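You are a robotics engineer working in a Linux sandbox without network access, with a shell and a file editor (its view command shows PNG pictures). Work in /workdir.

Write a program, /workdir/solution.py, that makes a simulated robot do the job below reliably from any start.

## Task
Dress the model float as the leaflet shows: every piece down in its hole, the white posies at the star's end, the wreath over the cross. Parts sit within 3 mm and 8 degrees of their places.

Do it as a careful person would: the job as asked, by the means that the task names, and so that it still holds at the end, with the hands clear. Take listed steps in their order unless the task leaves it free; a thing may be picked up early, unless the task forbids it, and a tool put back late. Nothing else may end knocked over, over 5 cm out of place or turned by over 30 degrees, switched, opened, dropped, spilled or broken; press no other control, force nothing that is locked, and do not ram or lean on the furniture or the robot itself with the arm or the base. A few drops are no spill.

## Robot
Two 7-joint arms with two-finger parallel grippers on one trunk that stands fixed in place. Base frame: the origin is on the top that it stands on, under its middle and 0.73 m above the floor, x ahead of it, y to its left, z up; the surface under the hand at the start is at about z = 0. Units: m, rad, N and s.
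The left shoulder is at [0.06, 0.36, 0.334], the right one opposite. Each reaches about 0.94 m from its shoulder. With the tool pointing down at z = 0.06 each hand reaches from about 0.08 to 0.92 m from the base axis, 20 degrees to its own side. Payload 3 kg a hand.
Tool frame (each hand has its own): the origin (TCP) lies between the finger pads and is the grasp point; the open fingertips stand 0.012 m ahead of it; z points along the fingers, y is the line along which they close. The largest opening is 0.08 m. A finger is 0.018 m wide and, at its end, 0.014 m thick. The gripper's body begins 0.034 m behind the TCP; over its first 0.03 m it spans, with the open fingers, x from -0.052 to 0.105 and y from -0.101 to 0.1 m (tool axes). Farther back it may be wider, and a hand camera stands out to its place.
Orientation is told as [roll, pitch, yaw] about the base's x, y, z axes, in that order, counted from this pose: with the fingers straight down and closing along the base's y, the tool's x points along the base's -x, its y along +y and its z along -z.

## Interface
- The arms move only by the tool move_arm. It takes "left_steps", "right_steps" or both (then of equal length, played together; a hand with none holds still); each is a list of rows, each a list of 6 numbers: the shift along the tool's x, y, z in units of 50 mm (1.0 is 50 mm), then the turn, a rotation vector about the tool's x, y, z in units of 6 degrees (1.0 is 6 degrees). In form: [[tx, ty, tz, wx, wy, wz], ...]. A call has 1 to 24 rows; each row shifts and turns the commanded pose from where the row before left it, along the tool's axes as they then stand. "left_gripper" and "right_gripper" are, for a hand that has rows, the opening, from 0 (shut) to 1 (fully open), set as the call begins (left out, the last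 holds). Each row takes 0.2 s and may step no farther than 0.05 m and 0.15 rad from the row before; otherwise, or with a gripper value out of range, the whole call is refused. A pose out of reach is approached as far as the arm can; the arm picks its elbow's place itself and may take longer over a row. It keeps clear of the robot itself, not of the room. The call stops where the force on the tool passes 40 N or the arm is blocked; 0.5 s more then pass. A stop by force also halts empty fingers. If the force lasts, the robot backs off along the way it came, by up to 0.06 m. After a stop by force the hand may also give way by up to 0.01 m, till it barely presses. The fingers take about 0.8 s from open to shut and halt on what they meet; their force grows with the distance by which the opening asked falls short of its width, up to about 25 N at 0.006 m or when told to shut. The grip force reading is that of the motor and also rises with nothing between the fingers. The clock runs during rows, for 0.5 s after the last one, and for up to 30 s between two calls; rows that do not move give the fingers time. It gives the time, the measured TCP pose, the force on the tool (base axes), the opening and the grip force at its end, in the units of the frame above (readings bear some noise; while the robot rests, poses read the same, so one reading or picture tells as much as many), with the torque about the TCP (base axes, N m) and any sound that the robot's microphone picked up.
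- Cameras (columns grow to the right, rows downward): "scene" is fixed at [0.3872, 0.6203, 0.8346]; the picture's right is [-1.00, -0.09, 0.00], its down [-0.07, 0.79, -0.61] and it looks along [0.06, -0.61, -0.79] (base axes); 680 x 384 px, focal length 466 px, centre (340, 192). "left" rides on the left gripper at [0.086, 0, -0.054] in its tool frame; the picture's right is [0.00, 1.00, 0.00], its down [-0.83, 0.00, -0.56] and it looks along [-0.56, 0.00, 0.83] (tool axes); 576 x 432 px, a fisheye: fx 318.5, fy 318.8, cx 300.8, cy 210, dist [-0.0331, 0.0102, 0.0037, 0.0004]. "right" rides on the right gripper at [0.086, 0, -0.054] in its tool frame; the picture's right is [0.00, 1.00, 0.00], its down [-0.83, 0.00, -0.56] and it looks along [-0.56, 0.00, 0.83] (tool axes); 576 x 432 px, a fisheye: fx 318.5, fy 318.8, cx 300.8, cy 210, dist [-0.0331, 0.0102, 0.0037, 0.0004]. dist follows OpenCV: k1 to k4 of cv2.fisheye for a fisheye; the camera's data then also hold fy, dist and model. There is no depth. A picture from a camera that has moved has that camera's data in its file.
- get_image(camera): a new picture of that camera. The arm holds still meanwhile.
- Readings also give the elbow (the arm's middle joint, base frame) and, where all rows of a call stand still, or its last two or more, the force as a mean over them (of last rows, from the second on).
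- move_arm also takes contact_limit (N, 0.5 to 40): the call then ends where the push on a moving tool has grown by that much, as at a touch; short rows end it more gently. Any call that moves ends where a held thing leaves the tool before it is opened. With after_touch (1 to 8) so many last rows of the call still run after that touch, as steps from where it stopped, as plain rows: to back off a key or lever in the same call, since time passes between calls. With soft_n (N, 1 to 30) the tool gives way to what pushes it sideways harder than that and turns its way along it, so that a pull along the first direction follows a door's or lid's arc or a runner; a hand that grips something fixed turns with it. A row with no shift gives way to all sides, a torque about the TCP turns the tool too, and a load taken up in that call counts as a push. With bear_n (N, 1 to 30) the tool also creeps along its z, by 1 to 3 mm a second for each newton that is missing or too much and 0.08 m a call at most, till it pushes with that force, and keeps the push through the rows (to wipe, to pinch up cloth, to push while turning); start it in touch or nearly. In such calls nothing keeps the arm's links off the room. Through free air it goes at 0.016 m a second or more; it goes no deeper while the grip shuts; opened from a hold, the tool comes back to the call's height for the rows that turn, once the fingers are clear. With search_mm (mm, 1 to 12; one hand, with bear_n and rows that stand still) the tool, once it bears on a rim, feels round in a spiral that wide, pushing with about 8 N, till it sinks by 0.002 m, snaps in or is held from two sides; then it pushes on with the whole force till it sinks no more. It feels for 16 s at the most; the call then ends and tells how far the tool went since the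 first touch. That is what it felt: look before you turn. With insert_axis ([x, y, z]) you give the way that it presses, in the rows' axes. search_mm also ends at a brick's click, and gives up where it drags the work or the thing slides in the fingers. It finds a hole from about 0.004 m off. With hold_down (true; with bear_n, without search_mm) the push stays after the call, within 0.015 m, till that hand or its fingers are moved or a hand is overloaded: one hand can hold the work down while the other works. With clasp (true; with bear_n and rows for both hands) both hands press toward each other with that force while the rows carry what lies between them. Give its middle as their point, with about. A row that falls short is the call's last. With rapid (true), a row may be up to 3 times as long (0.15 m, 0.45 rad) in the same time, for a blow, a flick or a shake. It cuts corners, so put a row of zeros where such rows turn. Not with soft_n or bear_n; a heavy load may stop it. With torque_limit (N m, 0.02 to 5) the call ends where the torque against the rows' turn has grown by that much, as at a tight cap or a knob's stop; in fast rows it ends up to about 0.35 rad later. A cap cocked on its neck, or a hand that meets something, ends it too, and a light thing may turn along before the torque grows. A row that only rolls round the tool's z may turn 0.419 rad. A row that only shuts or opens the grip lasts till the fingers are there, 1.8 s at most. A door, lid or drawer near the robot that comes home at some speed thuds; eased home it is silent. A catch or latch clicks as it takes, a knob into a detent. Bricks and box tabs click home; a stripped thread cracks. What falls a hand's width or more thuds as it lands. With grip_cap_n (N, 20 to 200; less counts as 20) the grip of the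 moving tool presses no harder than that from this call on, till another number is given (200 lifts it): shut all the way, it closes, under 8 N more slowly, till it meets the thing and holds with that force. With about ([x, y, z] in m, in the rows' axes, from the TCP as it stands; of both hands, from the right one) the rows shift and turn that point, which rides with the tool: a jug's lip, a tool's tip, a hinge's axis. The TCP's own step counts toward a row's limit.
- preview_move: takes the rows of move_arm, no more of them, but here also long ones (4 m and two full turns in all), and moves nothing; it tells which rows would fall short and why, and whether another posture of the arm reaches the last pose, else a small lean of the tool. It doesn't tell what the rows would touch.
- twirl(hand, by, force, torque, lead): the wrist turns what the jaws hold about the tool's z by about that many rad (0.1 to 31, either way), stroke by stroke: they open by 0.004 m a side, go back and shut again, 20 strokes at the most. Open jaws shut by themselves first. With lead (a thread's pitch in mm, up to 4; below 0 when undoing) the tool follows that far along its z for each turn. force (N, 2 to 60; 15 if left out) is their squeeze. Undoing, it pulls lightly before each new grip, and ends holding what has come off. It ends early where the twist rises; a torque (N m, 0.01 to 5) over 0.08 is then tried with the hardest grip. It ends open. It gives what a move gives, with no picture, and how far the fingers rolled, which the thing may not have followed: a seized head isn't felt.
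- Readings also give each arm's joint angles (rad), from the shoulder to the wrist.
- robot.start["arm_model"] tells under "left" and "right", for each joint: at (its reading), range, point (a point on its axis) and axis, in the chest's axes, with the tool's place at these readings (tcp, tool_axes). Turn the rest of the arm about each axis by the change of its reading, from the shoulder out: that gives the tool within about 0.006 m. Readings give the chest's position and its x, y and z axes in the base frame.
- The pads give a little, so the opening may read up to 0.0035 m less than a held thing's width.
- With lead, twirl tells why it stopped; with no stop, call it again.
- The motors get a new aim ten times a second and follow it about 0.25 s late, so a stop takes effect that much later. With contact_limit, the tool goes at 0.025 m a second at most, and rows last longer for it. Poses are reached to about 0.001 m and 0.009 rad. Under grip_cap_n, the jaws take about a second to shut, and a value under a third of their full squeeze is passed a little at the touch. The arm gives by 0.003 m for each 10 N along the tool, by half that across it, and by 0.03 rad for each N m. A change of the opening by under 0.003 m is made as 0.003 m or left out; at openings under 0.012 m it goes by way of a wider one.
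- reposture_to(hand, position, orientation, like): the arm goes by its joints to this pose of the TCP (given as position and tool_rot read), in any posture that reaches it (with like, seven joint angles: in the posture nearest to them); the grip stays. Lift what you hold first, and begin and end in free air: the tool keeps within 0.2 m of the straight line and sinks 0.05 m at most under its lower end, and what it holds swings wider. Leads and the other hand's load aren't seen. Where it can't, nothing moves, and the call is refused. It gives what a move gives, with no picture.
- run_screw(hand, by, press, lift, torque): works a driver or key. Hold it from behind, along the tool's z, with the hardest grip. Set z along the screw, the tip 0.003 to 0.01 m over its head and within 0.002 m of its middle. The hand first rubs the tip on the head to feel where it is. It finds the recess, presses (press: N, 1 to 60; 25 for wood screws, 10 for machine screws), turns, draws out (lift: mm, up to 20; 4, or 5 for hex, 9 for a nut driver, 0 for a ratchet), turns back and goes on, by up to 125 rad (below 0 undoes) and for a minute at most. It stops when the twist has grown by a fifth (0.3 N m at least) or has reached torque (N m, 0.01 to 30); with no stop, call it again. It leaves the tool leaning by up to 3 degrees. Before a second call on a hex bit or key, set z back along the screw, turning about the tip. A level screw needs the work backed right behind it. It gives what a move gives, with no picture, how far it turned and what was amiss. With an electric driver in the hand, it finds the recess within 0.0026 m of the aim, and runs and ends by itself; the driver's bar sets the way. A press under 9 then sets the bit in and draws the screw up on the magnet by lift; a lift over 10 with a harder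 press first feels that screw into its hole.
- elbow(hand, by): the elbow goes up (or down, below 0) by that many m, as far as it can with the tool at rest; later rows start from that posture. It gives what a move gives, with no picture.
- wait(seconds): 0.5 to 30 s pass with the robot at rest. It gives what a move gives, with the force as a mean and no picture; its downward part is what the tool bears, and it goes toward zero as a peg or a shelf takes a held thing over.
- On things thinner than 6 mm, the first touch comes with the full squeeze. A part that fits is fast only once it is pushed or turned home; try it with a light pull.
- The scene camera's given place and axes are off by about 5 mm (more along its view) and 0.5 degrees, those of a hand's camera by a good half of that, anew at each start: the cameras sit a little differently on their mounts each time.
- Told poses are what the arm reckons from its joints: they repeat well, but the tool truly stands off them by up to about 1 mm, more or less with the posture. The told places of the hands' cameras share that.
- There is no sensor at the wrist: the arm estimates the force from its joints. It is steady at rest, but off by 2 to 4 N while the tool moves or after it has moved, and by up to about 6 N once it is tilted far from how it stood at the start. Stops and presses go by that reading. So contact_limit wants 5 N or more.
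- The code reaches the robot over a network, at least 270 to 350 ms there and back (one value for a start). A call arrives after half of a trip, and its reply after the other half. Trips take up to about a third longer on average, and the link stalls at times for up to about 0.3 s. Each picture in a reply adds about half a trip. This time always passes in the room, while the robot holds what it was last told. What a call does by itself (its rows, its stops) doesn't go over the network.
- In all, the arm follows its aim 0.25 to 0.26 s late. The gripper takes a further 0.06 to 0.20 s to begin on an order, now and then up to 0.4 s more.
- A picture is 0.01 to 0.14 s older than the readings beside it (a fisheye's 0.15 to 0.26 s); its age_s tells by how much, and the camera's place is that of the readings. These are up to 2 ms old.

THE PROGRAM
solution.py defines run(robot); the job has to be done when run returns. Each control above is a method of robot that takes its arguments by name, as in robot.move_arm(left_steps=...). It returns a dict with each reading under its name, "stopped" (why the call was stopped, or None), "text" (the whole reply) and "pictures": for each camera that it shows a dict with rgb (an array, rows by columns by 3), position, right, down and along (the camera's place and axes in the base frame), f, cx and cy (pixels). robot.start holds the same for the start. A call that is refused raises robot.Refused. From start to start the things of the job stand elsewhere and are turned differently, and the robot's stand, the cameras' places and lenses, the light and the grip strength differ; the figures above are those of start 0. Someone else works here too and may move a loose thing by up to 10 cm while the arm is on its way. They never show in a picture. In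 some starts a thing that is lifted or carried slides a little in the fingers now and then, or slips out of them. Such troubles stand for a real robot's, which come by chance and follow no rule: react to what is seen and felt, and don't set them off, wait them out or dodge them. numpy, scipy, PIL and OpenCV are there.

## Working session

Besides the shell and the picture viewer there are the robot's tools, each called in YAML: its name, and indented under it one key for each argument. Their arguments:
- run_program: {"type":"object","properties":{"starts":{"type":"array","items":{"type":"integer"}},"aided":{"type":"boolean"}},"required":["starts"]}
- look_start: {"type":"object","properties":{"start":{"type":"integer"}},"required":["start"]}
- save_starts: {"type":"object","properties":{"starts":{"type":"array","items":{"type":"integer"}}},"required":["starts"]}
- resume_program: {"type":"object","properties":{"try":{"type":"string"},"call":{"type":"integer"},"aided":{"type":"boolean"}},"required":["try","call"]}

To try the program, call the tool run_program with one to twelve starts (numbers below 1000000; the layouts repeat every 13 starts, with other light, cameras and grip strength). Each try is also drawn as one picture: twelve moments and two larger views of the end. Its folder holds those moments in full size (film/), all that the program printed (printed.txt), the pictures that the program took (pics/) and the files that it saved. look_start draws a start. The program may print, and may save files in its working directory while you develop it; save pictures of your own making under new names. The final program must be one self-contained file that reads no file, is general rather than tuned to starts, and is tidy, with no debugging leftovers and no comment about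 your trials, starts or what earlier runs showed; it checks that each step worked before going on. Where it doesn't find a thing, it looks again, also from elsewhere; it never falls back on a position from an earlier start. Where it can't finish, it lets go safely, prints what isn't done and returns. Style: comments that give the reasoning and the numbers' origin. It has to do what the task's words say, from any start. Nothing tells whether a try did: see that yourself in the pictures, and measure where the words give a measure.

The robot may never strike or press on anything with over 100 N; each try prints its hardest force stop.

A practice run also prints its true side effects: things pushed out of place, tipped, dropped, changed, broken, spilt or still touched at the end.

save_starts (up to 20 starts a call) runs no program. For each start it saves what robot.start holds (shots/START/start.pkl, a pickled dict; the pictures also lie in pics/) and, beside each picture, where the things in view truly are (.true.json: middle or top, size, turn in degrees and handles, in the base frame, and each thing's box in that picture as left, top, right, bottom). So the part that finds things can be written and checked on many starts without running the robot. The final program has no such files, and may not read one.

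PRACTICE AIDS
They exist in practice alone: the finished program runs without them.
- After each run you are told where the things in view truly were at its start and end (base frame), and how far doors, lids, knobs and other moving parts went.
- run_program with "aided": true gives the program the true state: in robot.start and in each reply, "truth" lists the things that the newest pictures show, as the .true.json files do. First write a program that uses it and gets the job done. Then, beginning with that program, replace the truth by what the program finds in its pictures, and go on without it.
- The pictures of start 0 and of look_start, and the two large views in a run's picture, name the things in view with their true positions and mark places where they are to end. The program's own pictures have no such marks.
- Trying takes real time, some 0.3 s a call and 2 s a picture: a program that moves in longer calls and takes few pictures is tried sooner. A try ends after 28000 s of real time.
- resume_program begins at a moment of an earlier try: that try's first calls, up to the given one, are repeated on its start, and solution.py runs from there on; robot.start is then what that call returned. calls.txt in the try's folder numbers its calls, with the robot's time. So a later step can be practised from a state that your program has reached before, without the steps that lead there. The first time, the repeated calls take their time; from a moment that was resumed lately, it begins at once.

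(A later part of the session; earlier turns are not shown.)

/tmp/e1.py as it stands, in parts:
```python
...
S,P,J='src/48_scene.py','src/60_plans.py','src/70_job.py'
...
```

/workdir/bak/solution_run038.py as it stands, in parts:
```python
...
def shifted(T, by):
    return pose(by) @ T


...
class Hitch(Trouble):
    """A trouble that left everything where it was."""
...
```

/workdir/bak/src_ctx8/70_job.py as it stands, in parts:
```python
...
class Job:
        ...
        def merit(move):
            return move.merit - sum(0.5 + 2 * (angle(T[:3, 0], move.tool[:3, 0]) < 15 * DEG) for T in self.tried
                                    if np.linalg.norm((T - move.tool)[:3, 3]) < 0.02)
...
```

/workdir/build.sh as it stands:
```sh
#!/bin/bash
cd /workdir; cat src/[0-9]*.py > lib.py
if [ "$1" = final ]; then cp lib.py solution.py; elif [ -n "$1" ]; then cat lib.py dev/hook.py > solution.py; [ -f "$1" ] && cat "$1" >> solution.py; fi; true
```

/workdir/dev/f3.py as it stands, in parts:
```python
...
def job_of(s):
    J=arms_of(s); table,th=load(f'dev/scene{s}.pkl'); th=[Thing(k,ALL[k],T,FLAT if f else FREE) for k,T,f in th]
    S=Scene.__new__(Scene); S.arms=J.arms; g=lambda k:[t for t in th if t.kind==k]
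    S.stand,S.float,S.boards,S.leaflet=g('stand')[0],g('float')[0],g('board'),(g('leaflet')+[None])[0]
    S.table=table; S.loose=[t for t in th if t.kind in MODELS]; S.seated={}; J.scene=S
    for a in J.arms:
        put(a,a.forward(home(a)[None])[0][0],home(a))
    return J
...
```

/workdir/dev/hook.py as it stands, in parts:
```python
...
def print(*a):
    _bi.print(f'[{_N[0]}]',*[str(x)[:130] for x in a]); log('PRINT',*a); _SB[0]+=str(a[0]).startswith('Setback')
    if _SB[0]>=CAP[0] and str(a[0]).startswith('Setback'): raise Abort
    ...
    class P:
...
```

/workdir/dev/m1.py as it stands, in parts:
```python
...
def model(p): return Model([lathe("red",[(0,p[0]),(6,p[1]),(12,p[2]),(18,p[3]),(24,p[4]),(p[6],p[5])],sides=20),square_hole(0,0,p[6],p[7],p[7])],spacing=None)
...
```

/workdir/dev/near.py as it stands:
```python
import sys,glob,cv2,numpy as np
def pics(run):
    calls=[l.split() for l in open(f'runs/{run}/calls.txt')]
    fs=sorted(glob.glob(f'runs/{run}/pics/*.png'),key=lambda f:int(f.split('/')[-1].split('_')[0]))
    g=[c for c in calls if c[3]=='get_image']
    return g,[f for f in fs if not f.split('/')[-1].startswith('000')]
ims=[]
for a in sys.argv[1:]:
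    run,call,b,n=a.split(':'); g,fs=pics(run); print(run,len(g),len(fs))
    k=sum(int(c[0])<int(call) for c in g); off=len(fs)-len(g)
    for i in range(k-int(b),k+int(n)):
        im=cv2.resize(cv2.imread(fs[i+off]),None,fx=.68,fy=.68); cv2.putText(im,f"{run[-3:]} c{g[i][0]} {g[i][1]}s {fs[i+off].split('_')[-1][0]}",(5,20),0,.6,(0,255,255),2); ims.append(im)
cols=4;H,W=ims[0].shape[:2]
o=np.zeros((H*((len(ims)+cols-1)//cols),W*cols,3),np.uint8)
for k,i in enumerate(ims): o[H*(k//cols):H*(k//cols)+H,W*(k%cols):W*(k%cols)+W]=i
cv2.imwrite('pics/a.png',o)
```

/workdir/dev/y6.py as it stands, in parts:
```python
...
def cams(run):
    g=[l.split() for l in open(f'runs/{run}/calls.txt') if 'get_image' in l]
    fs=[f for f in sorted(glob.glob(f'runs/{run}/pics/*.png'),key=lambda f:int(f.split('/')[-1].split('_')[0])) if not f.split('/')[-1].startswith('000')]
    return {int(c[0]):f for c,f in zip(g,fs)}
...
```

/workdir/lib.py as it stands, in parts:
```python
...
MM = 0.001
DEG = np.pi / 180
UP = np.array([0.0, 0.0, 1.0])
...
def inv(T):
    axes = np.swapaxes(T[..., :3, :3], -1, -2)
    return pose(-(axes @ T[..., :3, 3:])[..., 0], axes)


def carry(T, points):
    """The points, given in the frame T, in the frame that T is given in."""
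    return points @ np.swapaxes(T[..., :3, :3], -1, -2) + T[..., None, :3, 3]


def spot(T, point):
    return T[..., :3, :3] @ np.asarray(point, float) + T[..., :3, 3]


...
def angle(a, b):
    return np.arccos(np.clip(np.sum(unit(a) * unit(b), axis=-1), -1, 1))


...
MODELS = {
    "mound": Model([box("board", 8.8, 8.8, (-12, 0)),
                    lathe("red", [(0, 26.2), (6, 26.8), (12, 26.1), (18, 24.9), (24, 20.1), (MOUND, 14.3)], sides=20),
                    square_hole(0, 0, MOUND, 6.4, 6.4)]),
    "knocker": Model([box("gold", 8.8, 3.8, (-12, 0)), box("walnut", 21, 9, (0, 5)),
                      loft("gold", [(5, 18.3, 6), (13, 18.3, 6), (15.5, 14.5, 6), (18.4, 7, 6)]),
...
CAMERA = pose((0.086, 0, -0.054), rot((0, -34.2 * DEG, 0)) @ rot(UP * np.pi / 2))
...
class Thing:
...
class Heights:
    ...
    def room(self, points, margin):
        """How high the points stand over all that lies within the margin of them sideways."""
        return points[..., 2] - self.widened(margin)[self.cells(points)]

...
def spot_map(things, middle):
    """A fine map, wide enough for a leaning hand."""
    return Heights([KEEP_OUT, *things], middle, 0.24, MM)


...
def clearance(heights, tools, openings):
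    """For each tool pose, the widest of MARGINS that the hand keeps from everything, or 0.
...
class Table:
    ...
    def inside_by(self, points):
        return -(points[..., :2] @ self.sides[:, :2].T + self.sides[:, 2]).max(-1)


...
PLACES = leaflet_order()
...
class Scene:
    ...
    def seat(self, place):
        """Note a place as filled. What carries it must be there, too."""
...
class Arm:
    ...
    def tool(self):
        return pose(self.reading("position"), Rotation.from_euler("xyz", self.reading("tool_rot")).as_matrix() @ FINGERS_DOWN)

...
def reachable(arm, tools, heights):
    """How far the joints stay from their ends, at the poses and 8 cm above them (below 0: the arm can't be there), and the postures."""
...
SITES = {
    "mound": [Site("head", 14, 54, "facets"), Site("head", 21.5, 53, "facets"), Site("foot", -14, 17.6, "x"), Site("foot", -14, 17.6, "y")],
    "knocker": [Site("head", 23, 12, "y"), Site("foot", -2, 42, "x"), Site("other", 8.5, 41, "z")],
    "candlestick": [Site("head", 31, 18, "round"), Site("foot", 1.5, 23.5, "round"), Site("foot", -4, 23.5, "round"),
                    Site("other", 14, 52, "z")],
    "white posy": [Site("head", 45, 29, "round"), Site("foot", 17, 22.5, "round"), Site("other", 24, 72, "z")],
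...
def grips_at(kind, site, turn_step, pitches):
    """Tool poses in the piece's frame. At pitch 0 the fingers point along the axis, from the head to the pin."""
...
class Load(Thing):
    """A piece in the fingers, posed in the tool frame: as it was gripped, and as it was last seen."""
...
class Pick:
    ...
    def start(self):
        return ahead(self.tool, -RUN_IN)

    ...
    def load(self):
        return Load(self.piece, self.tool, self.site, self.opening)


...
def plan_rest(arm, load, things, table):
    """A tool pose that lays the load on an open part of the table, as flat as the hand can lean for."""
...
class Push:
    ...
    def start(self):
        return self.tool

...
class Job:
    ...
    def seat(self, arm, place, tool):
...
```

View /workdir/pics/b.png

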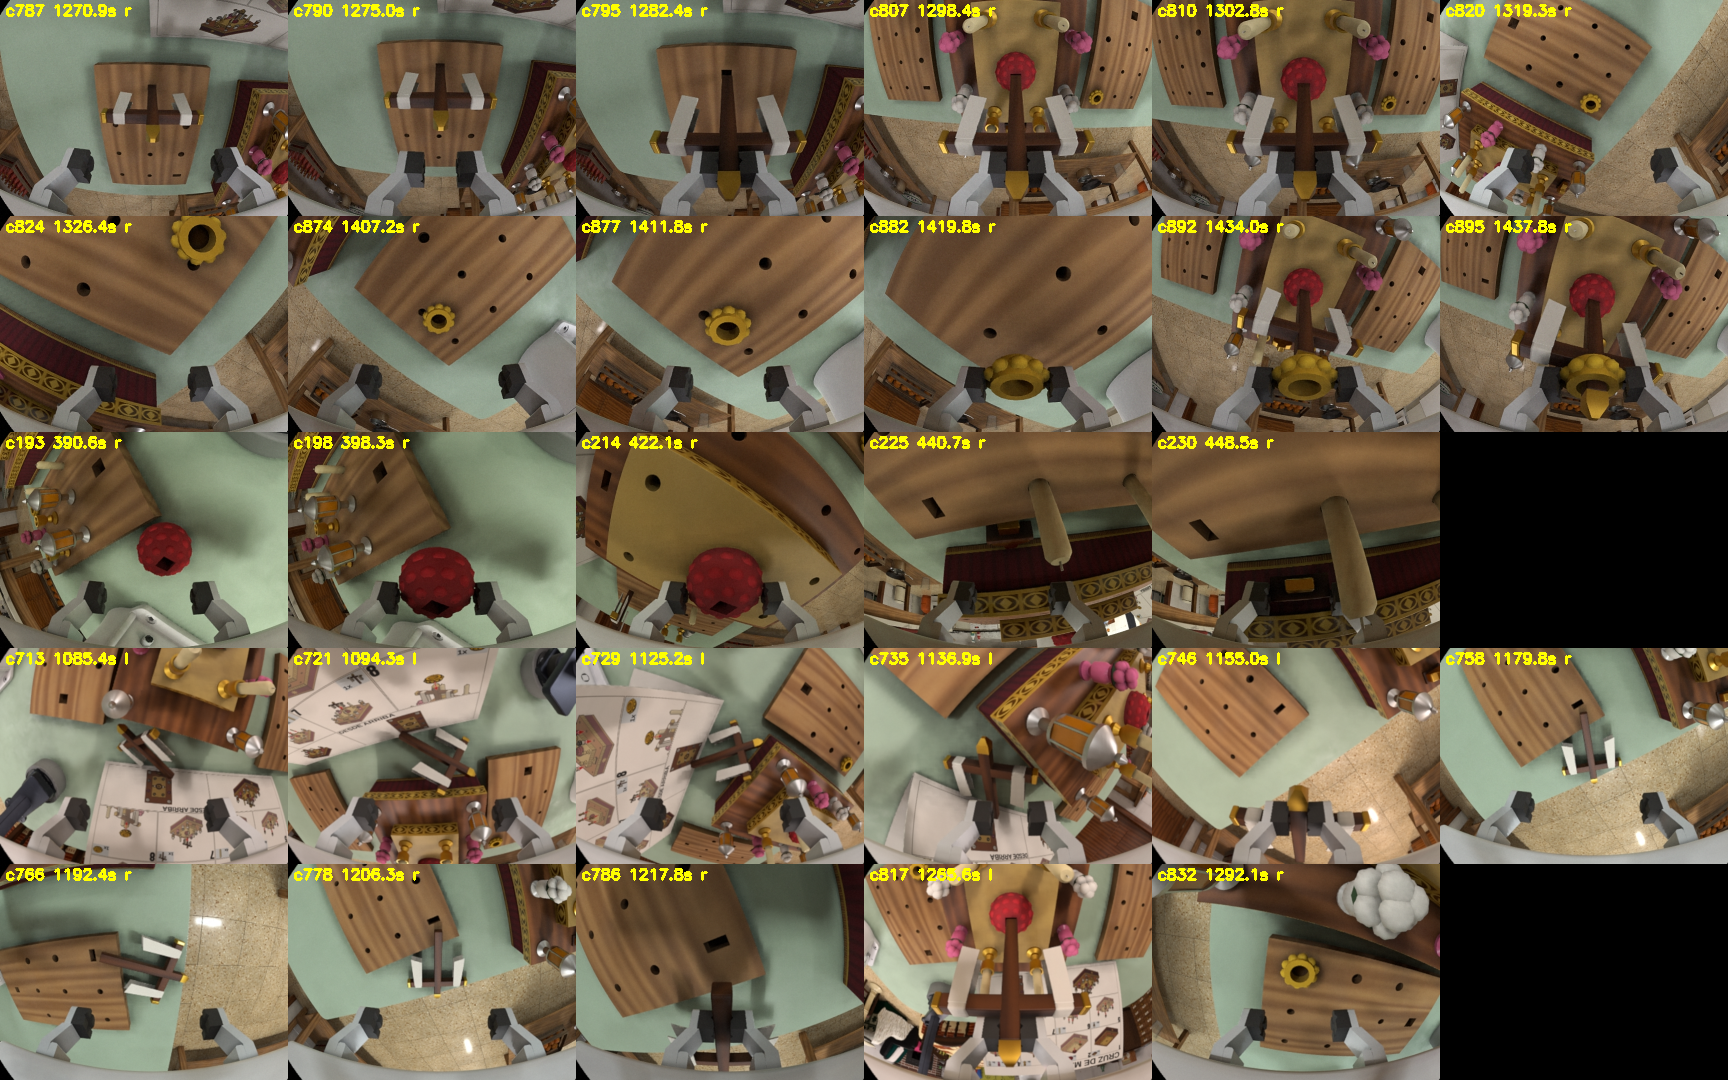

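View /workdir/pics/a.png

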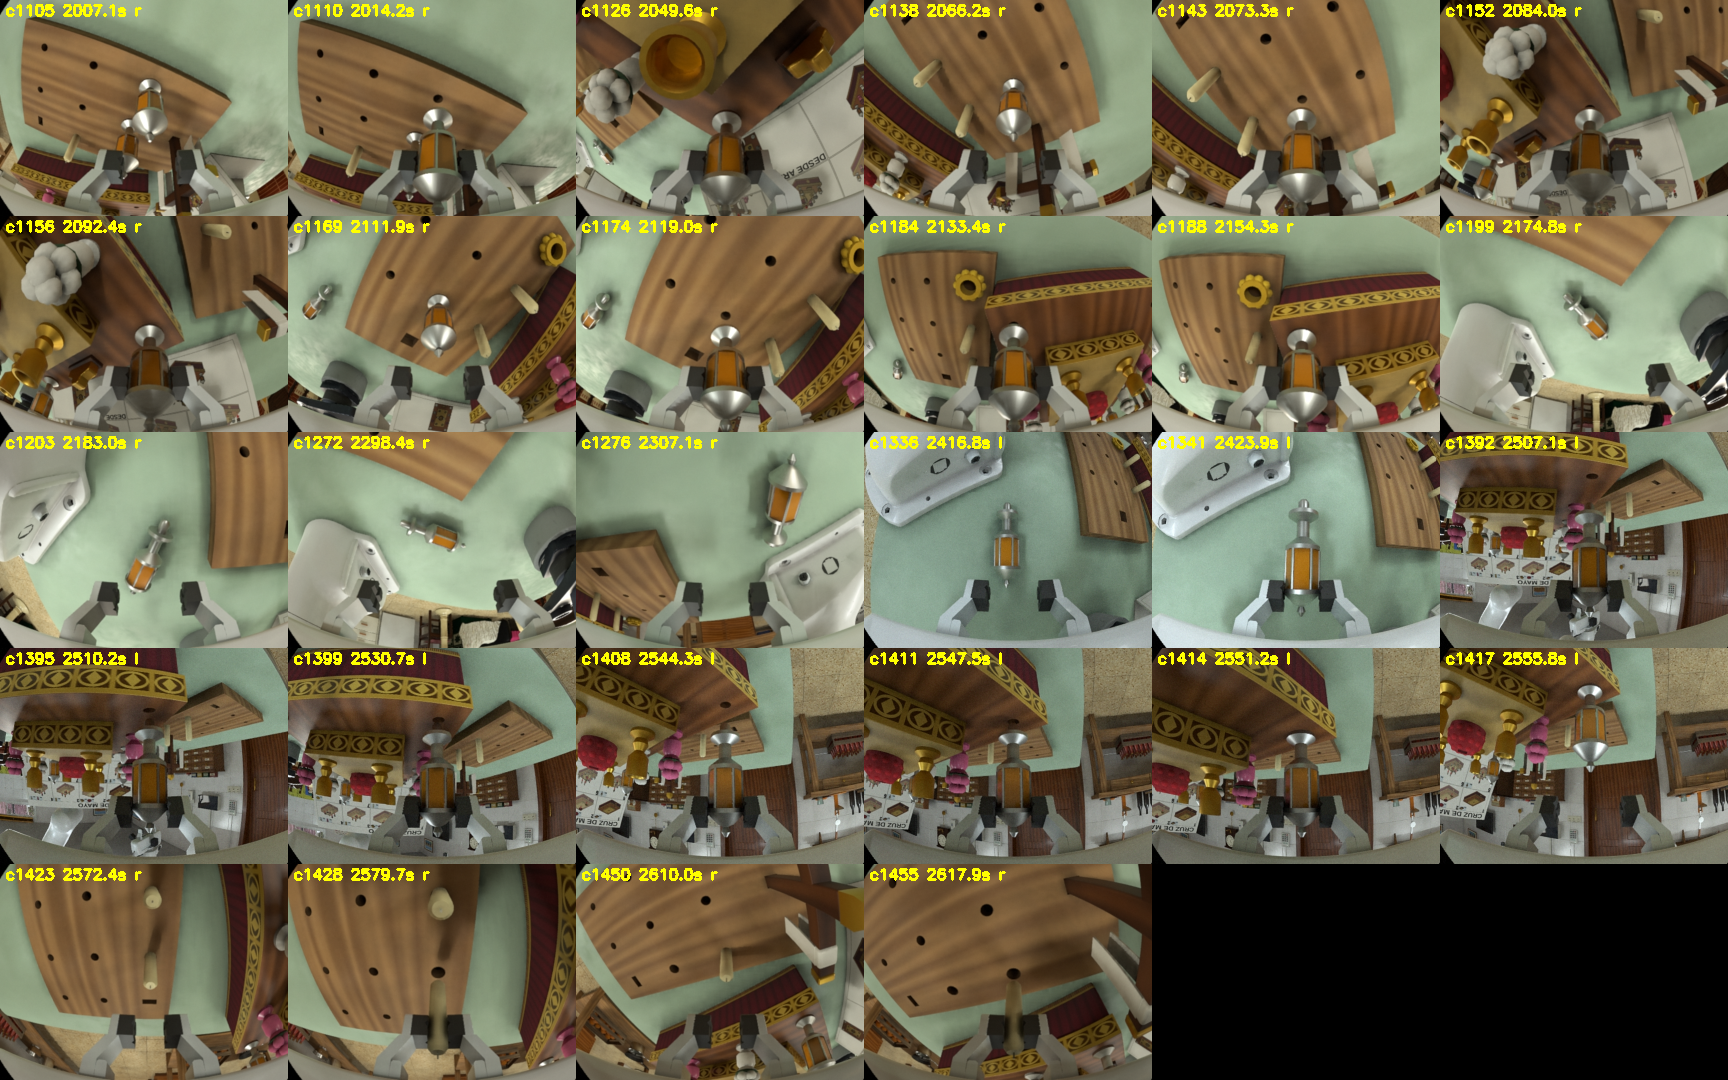

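```bash
cd /workdir && grep -n "def resting_places" -B22 -A62 src/60_plans.py; grep -n "class Table" -A45 src/*.py | cut -d- -f3- | cut -c1-170; sed -n 735,760p runs/039_start32507/calls.txt | tr '\n' ';'
```

```text
402-
403-
404-# ---------------------------------------------------------------- making room
405-
406-def in_the_way(move, pieces):
407-    """Those of the pieces that the hand would meet on a pick or a push."""
408-    hand = carry(move.way, np.vstack([BODY, fingers(move.opening)])).reshape(-1, 3)
409-    return [piece for piece in pieces if np.linalg.norm((piece.centre - move.piece.centre)[:2]) < 0.2
410-            and Heights([piece], piece.centre, 0.09, 2 * MM).room(hand, 4 * MM).min() < MM]
411-
412-
413-def roominess(heights, table, points, level):
414-    """How much space these places leave for the hand, and to the table's edge.
415-
416-    6 cm is enough for the fingers, 13 cm for the palm, and 19 cm for the wrist at the leaflet and at the post.
417-    """
418-    wrist = np.minimum(heights.apart(points, 0.2), 0.19) + np.minimum(np.linalg.norm(points[..., :2], axis=-1), 0.19)
419-    heights = heights.at_least(KEEP_OUT_MAP.map)
420-    return (2 * np.minimum(heights.apart(points, level + 0.008), 0.06) + np.minimum(heights.apart(points, level + 0.045), 0.13)
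421-            + wrist + 3 * np.minimum(table.inside_by(points), 0.07) + 0.3 * np.minimum(table.inside_by(points), 0.2))
422-
423-
424:def resting_places(arm, heights, table):
425-    """Places on the table within the arm's reach, and how good they are for a piece that is to be taken up again."""
426-    spots = np.mgrid[0.05:0.9:0.02, -0.7:0.7:0.02, 0:1].reshape(3, -1).T
427-    own, other = (np.linalg.norm((spots - one.points[0])[:, :2], axis=1) for one in (arm, arm.other))
428-    # A hand works with ease from 0.36 to 0.67 m out. Nearer its foot it is cramped, and the other one is boxed in there.
429-    merit = roominess(heights, table, spots, 0) - 0.5 * np.maximum(own - 0.67, 0) - 2 * np.maximum(0.36 - np.minimum(own, other), 0)
430-    return spots[own < 0.86], merit[own < 0.86]
431-
432-
433-def plan_rest(arm, load, things, table):
434-    """A tool pose that lays the load on an open part of the table, as flat as the hand can lean for."""
435-    rows = RANDOM.uniform((-0.8, -0.8, -np.pi), (0.8, 0.8, np.pi), (3000, 3))
436-    tools, lean = pose((0, 0, 0), leaning(rows)), np.hypot(rows[:, 0], rows[:, 1])
437-    lowest = np.minimum(carry(tools @ load.T, load.model.corners)[..., 2].min(1) - 0.5 * MM,
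438-                        carry(tools, np.vstack([fingers(load.opening, 9), BODY[::9]]))[..., 2].min(1) - 3 * MM)
439-    centres = spot(tools @ load.T, load.model.centre)
440-    tools = shifted(tools, -np.c_[centres[:, :2], lowest])
441-    # The flattest come first; in a narrow place only a steeper one may leave room for the hand.
442-    tools = tools[np.argsort(centres[:, 2] - lowest + 0.004 * lean + (lean > 50 * DEG))[np.r_[:100, 100:900:10]]]
443-    wide = table_map(things)
444-    spots, merit = resting_places(arm, wide, table)
445-    merit -= 0.05 * np.linalg.norm(spots - arm.tool[:3, 3], axis=1)
446-    for _ in range(24):
447-        place = spots[merit.argmax()]
448-        there = shifted(tools, place)
449-        near = spot_map(things, place)
450-        spare = reachable(arm, there, wide)[0] * (near.room(carry(there @ load.T, load.model.cloud), 0.01).min(1) > 0)
451-        good = np.flatnonzero((spare > 0.2) & (clearance(near, there, load.opening) >= 2 * MM))
452-        if len(good):
453-            return there[good[0]]
454-        merit[np.linalg.norm(spots - place, axis=1) < 0.05] = -np.inf
455-    raise Hitch(f"there is no room to lay the {load.kind} down")
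456-
457-
458-class Push:
459-    """A way to shove a piece with a fingertip or a rake: the hand comes down at the tool pose and moves by the stroke."""
460-
461-    def __init__(self, piece, arm, tool, opening, stroke, merit):
462-        self.piece, self.arm, self.tool, self.opening, self.stroke, self.merit = piece, arm, tool, opening, stroke, merit
463-
464-    @property
465-    def start(self):
466-        return self.tool
467-
468-    @property
469-    def way(self):
470-        return shifted(self.tool, np.outer(np.linspace(0, 1, 5), self.stroke))
471-
472-
473-def open_lanes(piece, others, near, table, reach):
474-    """For each level direction that is open to the piece, its shifts by 1 to `reach` cm and the room that each wins; the best first."""
475-    axis, cloud = piece.T[:3, 2], carry(piece.T, piece.model.cloud)
476-    walls = [np.arctan2(thing.T[1, 0], thing.T[0, 0]) for thing in others
477-             if thing.kind in ("float", "board") and thing.model.distance(carry(inv(thing.T), cloud)).min() < 0.02]
478-    turns = np.r_[np.arange(48) * 7.5 * DEG + np.arctan2(axis[1], axis[0]), np.add.outer(walls, np.arange(4) * np.pi / 2).ravel()]
479-    strokes = np.stack([np.cos(turns), np.sin(turns), 0 * turns], 1)[:, None] * np.arange(1, reach + 1)[:, None] * 0.01
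480-    # Shrunk by 3 mm, a wall doesn't bar the way of a piece that slides along it; nor does it bar the points that seem sunk in it.
481-    clear = (near.room(cloud + strokes[:, :, None], -3 * MM) > -3 * MM) | (near.room(cloud, -MM) < -MM)
482-    free = np.cumprod(clear.all(2), axis=1) > 0
483-    points = carry(piece.T, np.outer([site.height for site in SITES[piece.kind][:2]], UP))
484-    wide, level = table_map(others), cloud[:, 2].min()
485-    won = (roominess(wide, table, points + strokes[:, :, None], level) - roominess(wide, table, points, level)).mean(2)
486-    if not TURNS[piece.kind] and abs(axis[2]) < 0.5:  # pushed from the side, a round piece rolls on and on
src/47_finding.py:138:class Table:
    """The table top's outline: the convex hull of the largest patch that has its colour in the views."""

    def __init__(self, backdrops):
        cells = np.moveaxis(np.mgrid[-0.3:1.1:0.01, -0.9:0.9:0.01, 0:1], 0, -1)[:, :, 0]
        gain = sum(b.gain_at(cells.reshape(-1, 3), MATERIAL["table"], MM)[0] for b in backdrops)
        green = cv2.morphologyEx((gain.reshape(cells.shape[:2]) > 1).astype(np.uint8), cv2.MORPH_OPEN, np.ones((2, 2)))
        green[(np.abs(cells[..., 0] - 0.04) < 0.09) & (np.abs(cells[..., 1]) < 0.43)] = 1  # the robot stands on it, however bright it shows
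        _, patches, sizes, _ = cv2.connectedComponentsWithStats(cv2.dilate(green, np.ones((9, 9))))
        largest = (patches == 1 + sizes[1:, cv2.CC_STAT_AREA].argmax()) & (green > 0)
        self.sides = ConvexHull(cells[largest][:, :2]).equations

    def inside_by(self, points):
        return -(points[..., :2] @ self.sides[:, :2].T + self.sides[:, 2]).max(-1)


def find_fixture(backdrops, kind, model):
    """The best place for a large thing that stands flat on the table, anywhere in front of the robot."""
    x, y, yaw = np.mgrid[0.1:0.85:0.05, -0.5:0.51:0.05, 0:360:24].reshape(3, -1)
    poses = pose(np.stack([x, y, 0 * x], 1), rot(np.outer(yaw * DEG, UP)))
    totals = np.concatenate([judge(backdrops, model, part, every=10)[0] for part in np.array_split(poses, 4)])
    # A long thing matches fairly well in many poses that are shifted and turned at once, so several are followed to the end.
    for count, spread, every in ((40, 0.025, 8), (20, 0.025, 5), (10, 0.025, 3), (6, 0.015, 2),
                                 (4, 0.012, 2), (3, 0.008, 1), (2, 0.005, 1)):
        poses, totals = climb(backdrops, model, distinct(poses, totals, count, 1), spread * np.array([1, 1, 0, 0, 0, 7]), 5, every)
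    T = poses[totals.argmax()]
    return Thing(kind, model, T) if judge(backdrops, model, T[None])[1][0] > 1 else None


# The materials that give pieces away.
TELLTALES = {"red": ["mound"], "pink": ["pink posy"], "wax": ["taper"], "silver": ["lantern"], "amber": ["lantern"],
             "white": ["white posy", "cross"], "gold": ["candlestick", "knocker"], "yellow": ["wreath"]}


def unexplained(backdrops, material, allowed):
    """Places where the views agree on a material that the known things don't account for."""
    index, cell, points = MATERIAL[material], 6 * MM, [np.zeros((0, 3))]
    for b in backdrops:
        odd = (LIKELIHOOD[index, b.tint] - b.known > 2.5).astype(np.uint8).reshape(216, 288)
        odd = np.flatnonzero(cv2.erode(odd, np.ones((2, 2))).ravel() * (b.depth > 0.1) * (b.rays[:, 2] < -0.3))
        odd = odd[::1 + len(odd) // 400]
        back = np.arange(0.004, 0.13, cell) / -b.rays[odd, 2:]
        points.append((b.view.eye + b.rays[odd, None] * (b.depth[odd, None] - back)[..., None]).reshape(-1, 3))
    cells = np.round(np.vstack(points) / cell)
    points = cells[np.unique(cells @ (1e8, 1e4, 1), return_index=True)[1]] * cell
    points = points[allowed(points)]
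735 1136.9 s get_image;736 1137.5 s preview_move;737 1141.3 s move_arm;738 1142.7 s move_arm;739 1144.7 s move_arm;740 1145.0 s get_image;741 1148.3 s preview_move;742 1150.1 s move_arm;743 1153.2 s reposture_to;744 1153.5 s preview_move;745 1154.7 s move_arm;746 1155.0 s get_image;747 1161.5 s reposture_to;748 1161.8 s preview_move;749 1163.4 s move_arm;750 1164.6 s move_arm;751 1166.8 s move_arm;752 1167.2 s preview_move;753 1168.8 s move_arm;754 1172.2 s reposture_to;755 1176.2 s reposture_to;756 1176.5 s get_image;757 1179.5 s reposture_to;758 1179.8 s get_image;759 1182.8 s reposture_to;760 1183.0 s get_image;
```

```bash
cd /workdir && python dev/near.py 039_start32507:735:1:7 && python - <<'E'
from dev.y6 import *
C=cams('039_start32507')
for c in C:
    if 725<c<790:
        E=cam(C[c]); T=E@inv(CAMERA); print(c,C[c][-9:],(T[:3,3]*1e3).round(),'tilt %.0f'%(angle(T[:3,2],-UP)/DEG),'looks at',((E[:3,3]-E[:3,2]*E[2,3]/E[2,2])*1e3).round())
E
```

```text
039_start32507 231 231
727 _left.png [288. -49. 225.] tilt 8 looks at [230. -76.   0.]
729 _left.png [202. -56. 226.] tilt 8 looks at [263. -74.   0.]
731 _left.png [242. -22. 225.] tilt 8 looks at [247. -86.   0.]
735 _left.png [220. -25. 127.] tilt 32 looks at [299. -51.   0.]
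740 _left.png [233. -20.  85.] tilt 32 looks at [286. -22.   0.]
746 _left.png [649. -44. 200.] tilt 8 looks at [701. -39.   0.]
756 right.png [682. -23. 193.] tilt 14 looks at [694. -47.   0.]
758 right.png [672. -46. 193.] tilt 14 looks at [698. -38.   0.]
760 right.png [693. -58. 193.] tilt 14 looks at [690. -31.   0.]
766 right.png [677. -24. 153.] tilt 8 looks at [698. -44.   0.]
772 right.png [697. -52. 139.] tilt 8 looks at [689. -31.   0.]
778 right.png [657. -56. 189.] tilt 9 looks at [699. -37.   0.]
781 right.png [660. -51.  87.] tilt 11 looks at [657. -59.   0.]
786 right.png [657. -54.  63.] tilt 11 looks at [644. -65.   0.]
```

View /workdir/pics/a.png

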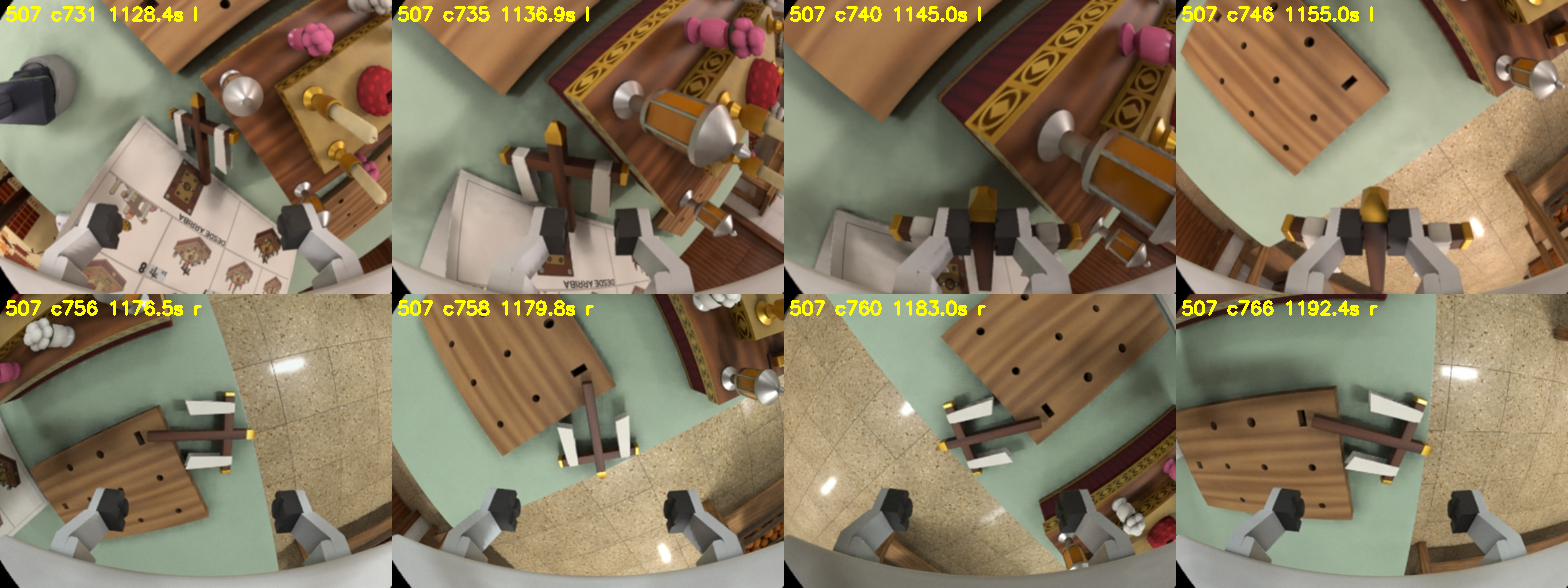

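```bash
cd /workdir && export OMP_NUM_THREADS=1 OPENBLAS_NUM_THREADS=1 && cat > dev/y9.py <<'E'
# resting places for many grips: how near the edge does the piece come, and how often is there none
from dev.f3 import *
import lib
rng=np.random.default_rng(1); out=[]
for s in (7,2,12):
    J=job_of(s); S=J.scene
    for a in J.arms: a.readings.update({k:v for k,v in load(f'shots/{s}/start.pkl').items() if k.startswith(a.side)})
    for kind in ('cross','cross','lantern','white posy','candlestick','taper','mound'):
        for arm in J.arms:
            site=SITES[kind][rng.integers(len(SITES[kind]))]
            G=grips_at(kind,site,30,[-120,-90,-60,-40,40,60,90,120]); g=G[rng.integers(len(G))]
            L=Load(Thing(kind,MODELS[kind],arm.tool@inv(g)),arm.tool,site,site.opening); t=time.process_time()
            try:
                T=plan_rest(arm,L,S.things,S.table); P=T@L.T
                r='at %s edge %.0f tilt %.0f'%((spot(P,L.model.centre)*1e3).round(),S.table.inside_by(carry(P,L.model.cloud)).min()*1e3,angle(P[:3,2],UP)/DEG)
            except Hitch: r='NONE'
            print(s,kind,arm.side,site.role,r,'%.0fs'%(time.process_time()-t),flush=True)
E
./build.sh && timeout 250 python -m dev.y9 > /tmp/before.txt
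python - <<'E'
from dev.sub import *
sub('src/60_plans.py',"""        near = spot_map(things, place)
        spare = reachable(arm, there, wide)[0] * (near.room(carry(there @ load.T, load.model.cloud), 0.01).min(1) > 0)
        good = np.flatnonzero((spare > 0.2) & (clearance(near, there, load.opening) >= 2 * MM))
""","""        near, cloud = spot_map(things, place), carry(there @ load.T, load.model.cloud)
        # Its lower end slides out as it settles, so all of it has to keep 2 cm from the table's edge.
        fits = (near.room(cloud, 0.01).min(1) > 0) & (table.inside_by(cloud).min(1) > 0.02)
        good = np.flatnonzero(fits & (reachable(arm, there, wide)[0] > 0.2) & (clearance(near, there, load.opening) >= 2 * MM))
""")
E
./build.sh && timeout 300 python -m dev.y9 > /tmp/after.txt; paste /tmp/before.txt <(sed 's/.* \(at\|NONE\)/\1/' /tmp/after.txt) | column -t -s$'\t'
```

```text
bash: column: command not found
```

```bash
cd /workdir && paste /tmp/before.txt <(sed 's/.* \(at\|NONE\)/\1/' /tmp/after.txt) | expand -t 75
```

```text
7 cross left head at [ 430. -160.   46.] edge 269 tilt 71 0s               at [ 430. -160.   46.] edge 269 tilt 71 0s
7 cross right foot at [ 590. -440.   13.] edge 92 tilt 96 0s               at [ 590. -440.   13.] edge 92 tilt 96 0s
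7 cross left head at [ 430. -160.   32.] edge 262 tilt 94 0s               at [ 430. -160.   32.] edge 262 tilt 94 0s
7 cross right foot at [ 590. -440.   13.] edge 95 tilt 96 0s               at [ 590. -440.   13.] edge 95 tilt 96 0s
7 lantern left head at [ 430. -160.   19.] edge 312 tilt 79 0s             at [ 430. -160.   19.] edge 312 tilt 79 0s
7 lantern right foot at [ 590. -440.   17.] edge 122 tilt 93 0s            at [ 590. -440.   17.] edge 122 tilt 93 0s
7 white posy left head at [ 430. -160.   15.] edge 313 tilt 87 0s          at [ 430. -160.   15.] edge 313 tilt 87 0s
7 white posy right head at [ 590. -440.   14.] edge 142 tilt 84 0s         at [ 590. -440.   14.] edge 142 tilt 84 0s
7 candlestick left foot at [ 430. -160.   30.] edge 318 tilt 47 0s         at [ 430. -160.   30.] edge 318 tilt 47 0s
7 candlestick right head at [ 590. -440.   18.] edge 149 tilt 87 0s        at [ 590. -440.   18.] edge 149 tilt 87 0s
7 taper left foot at [630.   0.  14.] edge 71 tilt 101 1s                  at [630.   0.  14.] edge 71 tilt 101 1s
7 taper right foot at [ 590. -440.   23.] edge 133 tilt 73 0s              at [ 590. -440.   23.] edge 133 tilt 73 0s
7 mound left foot at [ 430. -160.   27.] edge 305 tilt 95 0s               at [ 430. -160.   27.] edge 305 tilt 95 0s
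7 mound right head at [ 590. -440.   22.] edge 136 tilt 34 0s              at [ 590. -440.   22.] edge 136 tilt 34 0s
2 cross left head at [450. 200.  14.] edge 11 tilt 86 0s                   at [450. 200.  24.] edge 32 tilt 79 0s
2 cross right head at [ 530. -420.   12.] edge 158 tilt 85 0s              at [ 530. -420.   12.] edge 158 tilt 85 0s
2 cross left foot at [450. 200.  14.] edge 30 tilt 96 0s                   at [450. 200.  14.] edge 30 tilt 96 0s
2 cross right head at [ 530. -420.   37.] edge 162 tilt 66 0s              at [ 530. -420.   37.] edge 162 tilt 66 0s
2 lantern left foot at [450. 200.  15.] edge 31 tilt 91 0s                 at [450. 200.  15.] edge 31 tilt 91 0s
2 lantern right foot at [ 530. -420.   15.] edge 198 tilt 91 0s            at [ 530. -420.   15.] edge 198 tilt 91 0s
2 white posy left head at [450. 200.  14.] edge 41 tilt 84 0s              at [450. 200.  14.] edge 41 tilt 84 0s
2 white posy right head at [ 530. -420.   15.] edge 191 tilt 82 0s         at [ 530. -420.   15.] edge 191 tilt 82 0s
2 candlestick left foot at [450. 200.  16.] edge 52 tilt 95 0s             at [450. 200.  16.] edge 52 tilt 95 0s
2 candlestick right head at [ 530. -420.   14.] edge 208 tilt 81 0s        at [ 530. -420.   14.] edge 208 tilt 81 0s
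2 taper left foot at [450. 200.  13.] edge 48 tilt 103 0s                  at [450. 200.  13.] edge 48 tilt 103 0s
2 taper right head at [ 530. -420.   13.] edge 199 tilt 75 0s              at [ 530. -420.   13.] edge 199 tilt 75 0s
2 mound left head at [450. 200.  23.] edge 50 tilt 37 0s                   at [450. 200.  23.] edge 50 tilt 37 0s
2 mound right foot at [ 530. -420.   27.] edge 199 tilt 96 0s              at [ 530. -420.   27.] edge 199 tilt 96 0s
12 cross left foot at [190. -20.  39.] edge 321 tilt 120 1s                at [190. -20.  39.] edge 321 tilt 120 1s
12 cross right head at [ 570. -440.   12.] edge 113 tilt 86 0s             at [ 570. -440.   12.] edge 113 tilt 86 0s
12 cross left head at [190. -20.  46.] edge 326 tilt 56 1s                 at [190. -20.  46.] edge 326 tilt 56 1s
12 cross right head at [ 570. -440.   14.] edge 116 tilt 88 0s             at [ 570. -440.   14.] edge 116 tilt 88 0s
12 lantern left foot at [190. -20.  18.] edge 334 tilt 94 1s               at [190. -20.  18.] edge 334 tilt 94 1s
12 lantern right foot at [ 570. -440.   16.] edge 132 tilt 89 0s           at [ 570. -440.   16.] edge 132 tilt 89 0s
12 white posy left foot at [190. -20.  19.] edge 356 tilt 70 1s            at [190. -20.  19.] edge 356 tilt 70 1s
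12 white posy right other at [ 570. -440.   16.] edge 145 tilt 90 0s       at [ 570. -440.   16.] edge 145 tilt 90 0s
12 candlestick left foot at [190. -20.  16.] edge 349 tilt 105 1s          at [190. -20.  16.] edge 349 tilt 105 1s
12 candlestick right foot at [ 570. -440.   18.] edge 150 tilt 90 0s       at [ 570. -440.   18.] edge 150 tilt 90 0s
12 taper left foot at [190. -20.  22.] edge 354 tilt 78 1s                 at [190. -20.  22.] edge 354 tilt 78 1s
12 taper right head at [ 570. -440.   18.] edge 162 tilt 87 0s             at [ 570. -440.   18.] edge 162 tilt 87 0s
12 mound left head at [190. -20.  24.] edge 351 tilt 40 1s                 at [190. -20.  24.] edge 351 tilt 40 1s
12 mound right foot at [ 570. -440.   27.] edge 152 tilt 97 0s             at [ 570. -440.   27.] edge 152 tilt 97 0s
```

```bash
cd /workdir && export OMP_NUM_THREADS=1 OPENBLAS_NUM_THREADS=1 && cat > dev/y10.py <<'E'
from dev.f3 import *
rng=np.random.default_rng(1)
for s in STARTS:
    J=job_of(s); S=J.scene; out=[]
    for a in J.arms: a.readings.update({k:v for k,v in load(f'shots/{s}/start.pkl').items() if k.startswith(a.side)})
    for p in PLACES:
        if p.kind not in('cross','wreath'): S.seat(p)
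    S.loose=[p for p in S.loose if p.kind=='wreath']; kind='cross'
    for arm in [J.arms[0]]*6+[J.arms[1]]*2:
        site=SITES[kind][rng.integers(len(SITES[kind]))]
        G=grips_at(kind,site,30,[-135,-120,-90,-60,-40,0,40,60,90,120,135]); g=G[rng.integers(len(G))]
        L=Load(Thing(kind,MODELS[kind],arm.tool@inv(g)),arm.tool,site,site.opening)
        try:
            P=plan_rest(arm,L,S.things,S.table)@L.T; out.append('%.0f/%.0f'%(S.table.inside_by(carry(P,L.model.cloud)).min()*1e3,angle(P[:3,2],UP)/DEG))
        except Hitch: out.append('NONE')
    print(s,*out,flush=True)
E
timeout 500 python -m dev.y10
```

```text
0 20/48 21/113 68/91 27/123 27/63 28/96 148/84 148/85
1 26/44 NONE NONE NONE NONE 42/63 143/85 201/50
2 28/99 26/47 31/98 21/60 31/77 20/79 214/50 206/87
3 23/101 326/69 369/50 24/86 23/99 24/73 135/49 132/86
4 350/64 22/63 363/56 25/114 21/75 25/88 166/96 168/74
5 23/76 21/98 26/72 25/111 23/68 43/50 192/94 210/95
6 21/67 29/66 179/60 NONE NONE 29/64 139/68 128/66
7 330/69 NONE 28/127 285/44 272/58 29/119 112/94 112/84
8 53/54 25/109 26/70 26/76 21/89 26/99 171/96 187/50
22 354/64 21/89 332/48 325/119 37/61 356/63 131/95 132/70
10 332/63 21/63 290/117 288/115 NONE 282/68 143/95 139/68
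11 22/64 24/84 25/66 25/93 21/67 21/70 141/65 152/49
12 322/65 317/58 310/101 325/73 353/55 319/50 146/95 124/79
```

```bash
cd /workdir && export OMP_NUM_THREADS=1 OPENBLAS_NUM_THREADS=1 && python - <<'E'
from dev.sub import *
f='src/60_plans.py'; s=open(f).read()
a=s.index("    for _ in range(24):\n        place = spots[merit.argmax()]"); b=s.index("\n\nclass Push:")
s=s[:a]+'''    # Its lower end slides out as it settles, so all of it should keep 2 cm from the table's edge, or else as far as can be.
    best, best_inside, enough = None, -np.inf, 0.02
    for _ in range(24):
        place = spots[merit.argmax()]
        there, near = shifted(tools, place), spot_map(things, place)
        cloud = carry(there @ load.T, load.model.cloud)
        good = (near.room(cloud, 0.01).min(1) > 0) & (reachable(arm, there, wide)[0] > 0.2) & (clearance(near, there, load.opening) >= 2 * MM)
        inside = np.where(good, np.minimum(table.inside_by(cloud).min(1), enough), -np.inf)
        if inside.max() > best_inside:
            best, best_inside = there[inside.argmax()], inside.max()
        if best_inside >= enough:
            break
        merit[np.linalg.norm(spots - place, axis=1) < 0.05] = -np.inf
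    if best is None:
        raise Hitch(f"there is no room to lay the {load.kind} down")
    return best
'''+s[b:]
open(f,'w').write(s)
E
./build.sh && timeout 550 python -m dev.y10; awk 'length>140{print FILENAME":"FNR": "length}' src/*.py; awk '{if(length>m)m=length}END{print m}' bak/solution_run038.py
```

```text
0 20/48 21/113 68/91 27/123 27/63 28/96 148/84 148/85
1 26/44 20/73 11/110 7/82 18/88 42/63 143/85 201/50
2 28/99 26/47 31/98 21/60 31/77 20/79 214/50 206/87
3 23/101 326/69 369/50 24/86 23/99 24/73 135/49 132/86
4 350/64 22/63 363/56 25/114 21/75 25/88 166/96 168/74
5 23/76 21/98 26/72 25/111 23/68 43/50 192/94 210/95
6 21/67 29/66 179/60 8/119 12/122 29/64 139/68 128/66
7 330/69 18/126 28/127 285/44 272/58 29/119 112/94 112/84
8 53/54 25/109 26/70 26/76 21/89 26/99 171/96 187/50
22 354/64 21/89 332/48 325/119 37/61 356/63 131/95 132/70
10 332/63 21/63 290/117 288/115 11/121 282/68 143/95 139/68
11 22/64 24/84 25/66 25/93 21/67 21/70 141/65 152/49
12 322/65 317/58 310/101 325/73 353/55 319/50 146/95 124/79
src/60_plans.py:452: 142
140
```

```bash
cd /workdir && export OMP_NUM_THREADS=1 OPENBLAS_NUM_THREADS=1 && python - <<'E'
from dev.sub import *
sub('src/60_plans.py',"""        good = (near.room(cloud, 0.01).min(1) > 0) & (reachable(arm, there, wide)[0] > 0.2) & (clearance(near, there, load.opening) >= 2 * MM)
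""","""        good = (near.room(cloud, 0.01).min(1) > 0) & (clearance(near, there, load.opening) >= 2 * MM)
        good &= reachable(arm, there, wide)[0] > 0.2
""")
E
./build.sh && timeout 400 python -m dev.sim 12 | tail -9 && ./build.sh final && python -m py_compile solution.py && cp -r src bak/src_run040 && cp solution.py bak/solution_run040.py && diff solution.py bak/solution_run039.py
```

```text
   handover knocker right
   handover candlestick right
   MOVED candlestick [ 570. -440.    0.] tilt 94
   handover candlestick right
   PUSH lantern [-78. -45.   0.]
   MOVED lantern [ 42. 156.   0.] tilt 88
   handover lantern right
The float is dressed.
12 robot t 1158 calls 400 repostures 112 cpu 109
1871,1872d1870
<     # Its lower end slides out as it settles, so all of it should keep 2 cm from the table's edge, or else as far as can be.
<     best, best_inside, enough = None, -np.inf, 0.02
1875,1883c1873,1878
<         there, near = shifted(tools, place), spot_map(things, place)
<         cloud = carry(there @ load.T, load.model.cloud)
<         good = (near.room(cloud, 0.01).min(1) > 0) & (clearance(near, there, load.opening) >= 2 * MM)
<         good &= reachable(arm, there, wide)[0] > 0.2
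<         inside = np.where(good, np.minimum(table.inside_by(cloud).min(1), enough), -np.inf)
<         if inside.max() > best_inside:
<             best, best_inside = there[inside.argmax()], inside.max()
<         if best_inside >= enough:
<             break
---
>         there = shifted(tools, place)
>         near = spot_map(things, place)
>         spare = reachable(arm, there, wide)[0] * (near.room(carry(there @ load.T, load.model.cloud), 0.01).min(1) > 0)
>         good = np.flatnonzero((spare > 0.2) & (clearance(near, there, load.opening) >= 2 * MM))
>         if len(good):
>             return there[good[0]]
1885,1887c1880
<     if best is None:
<         raise Hitch(f"there is no room to lay the {load.kind} down")
<     return best
---
>     raise Hitch(f"there is no room to lay the {load.kind} down")
```

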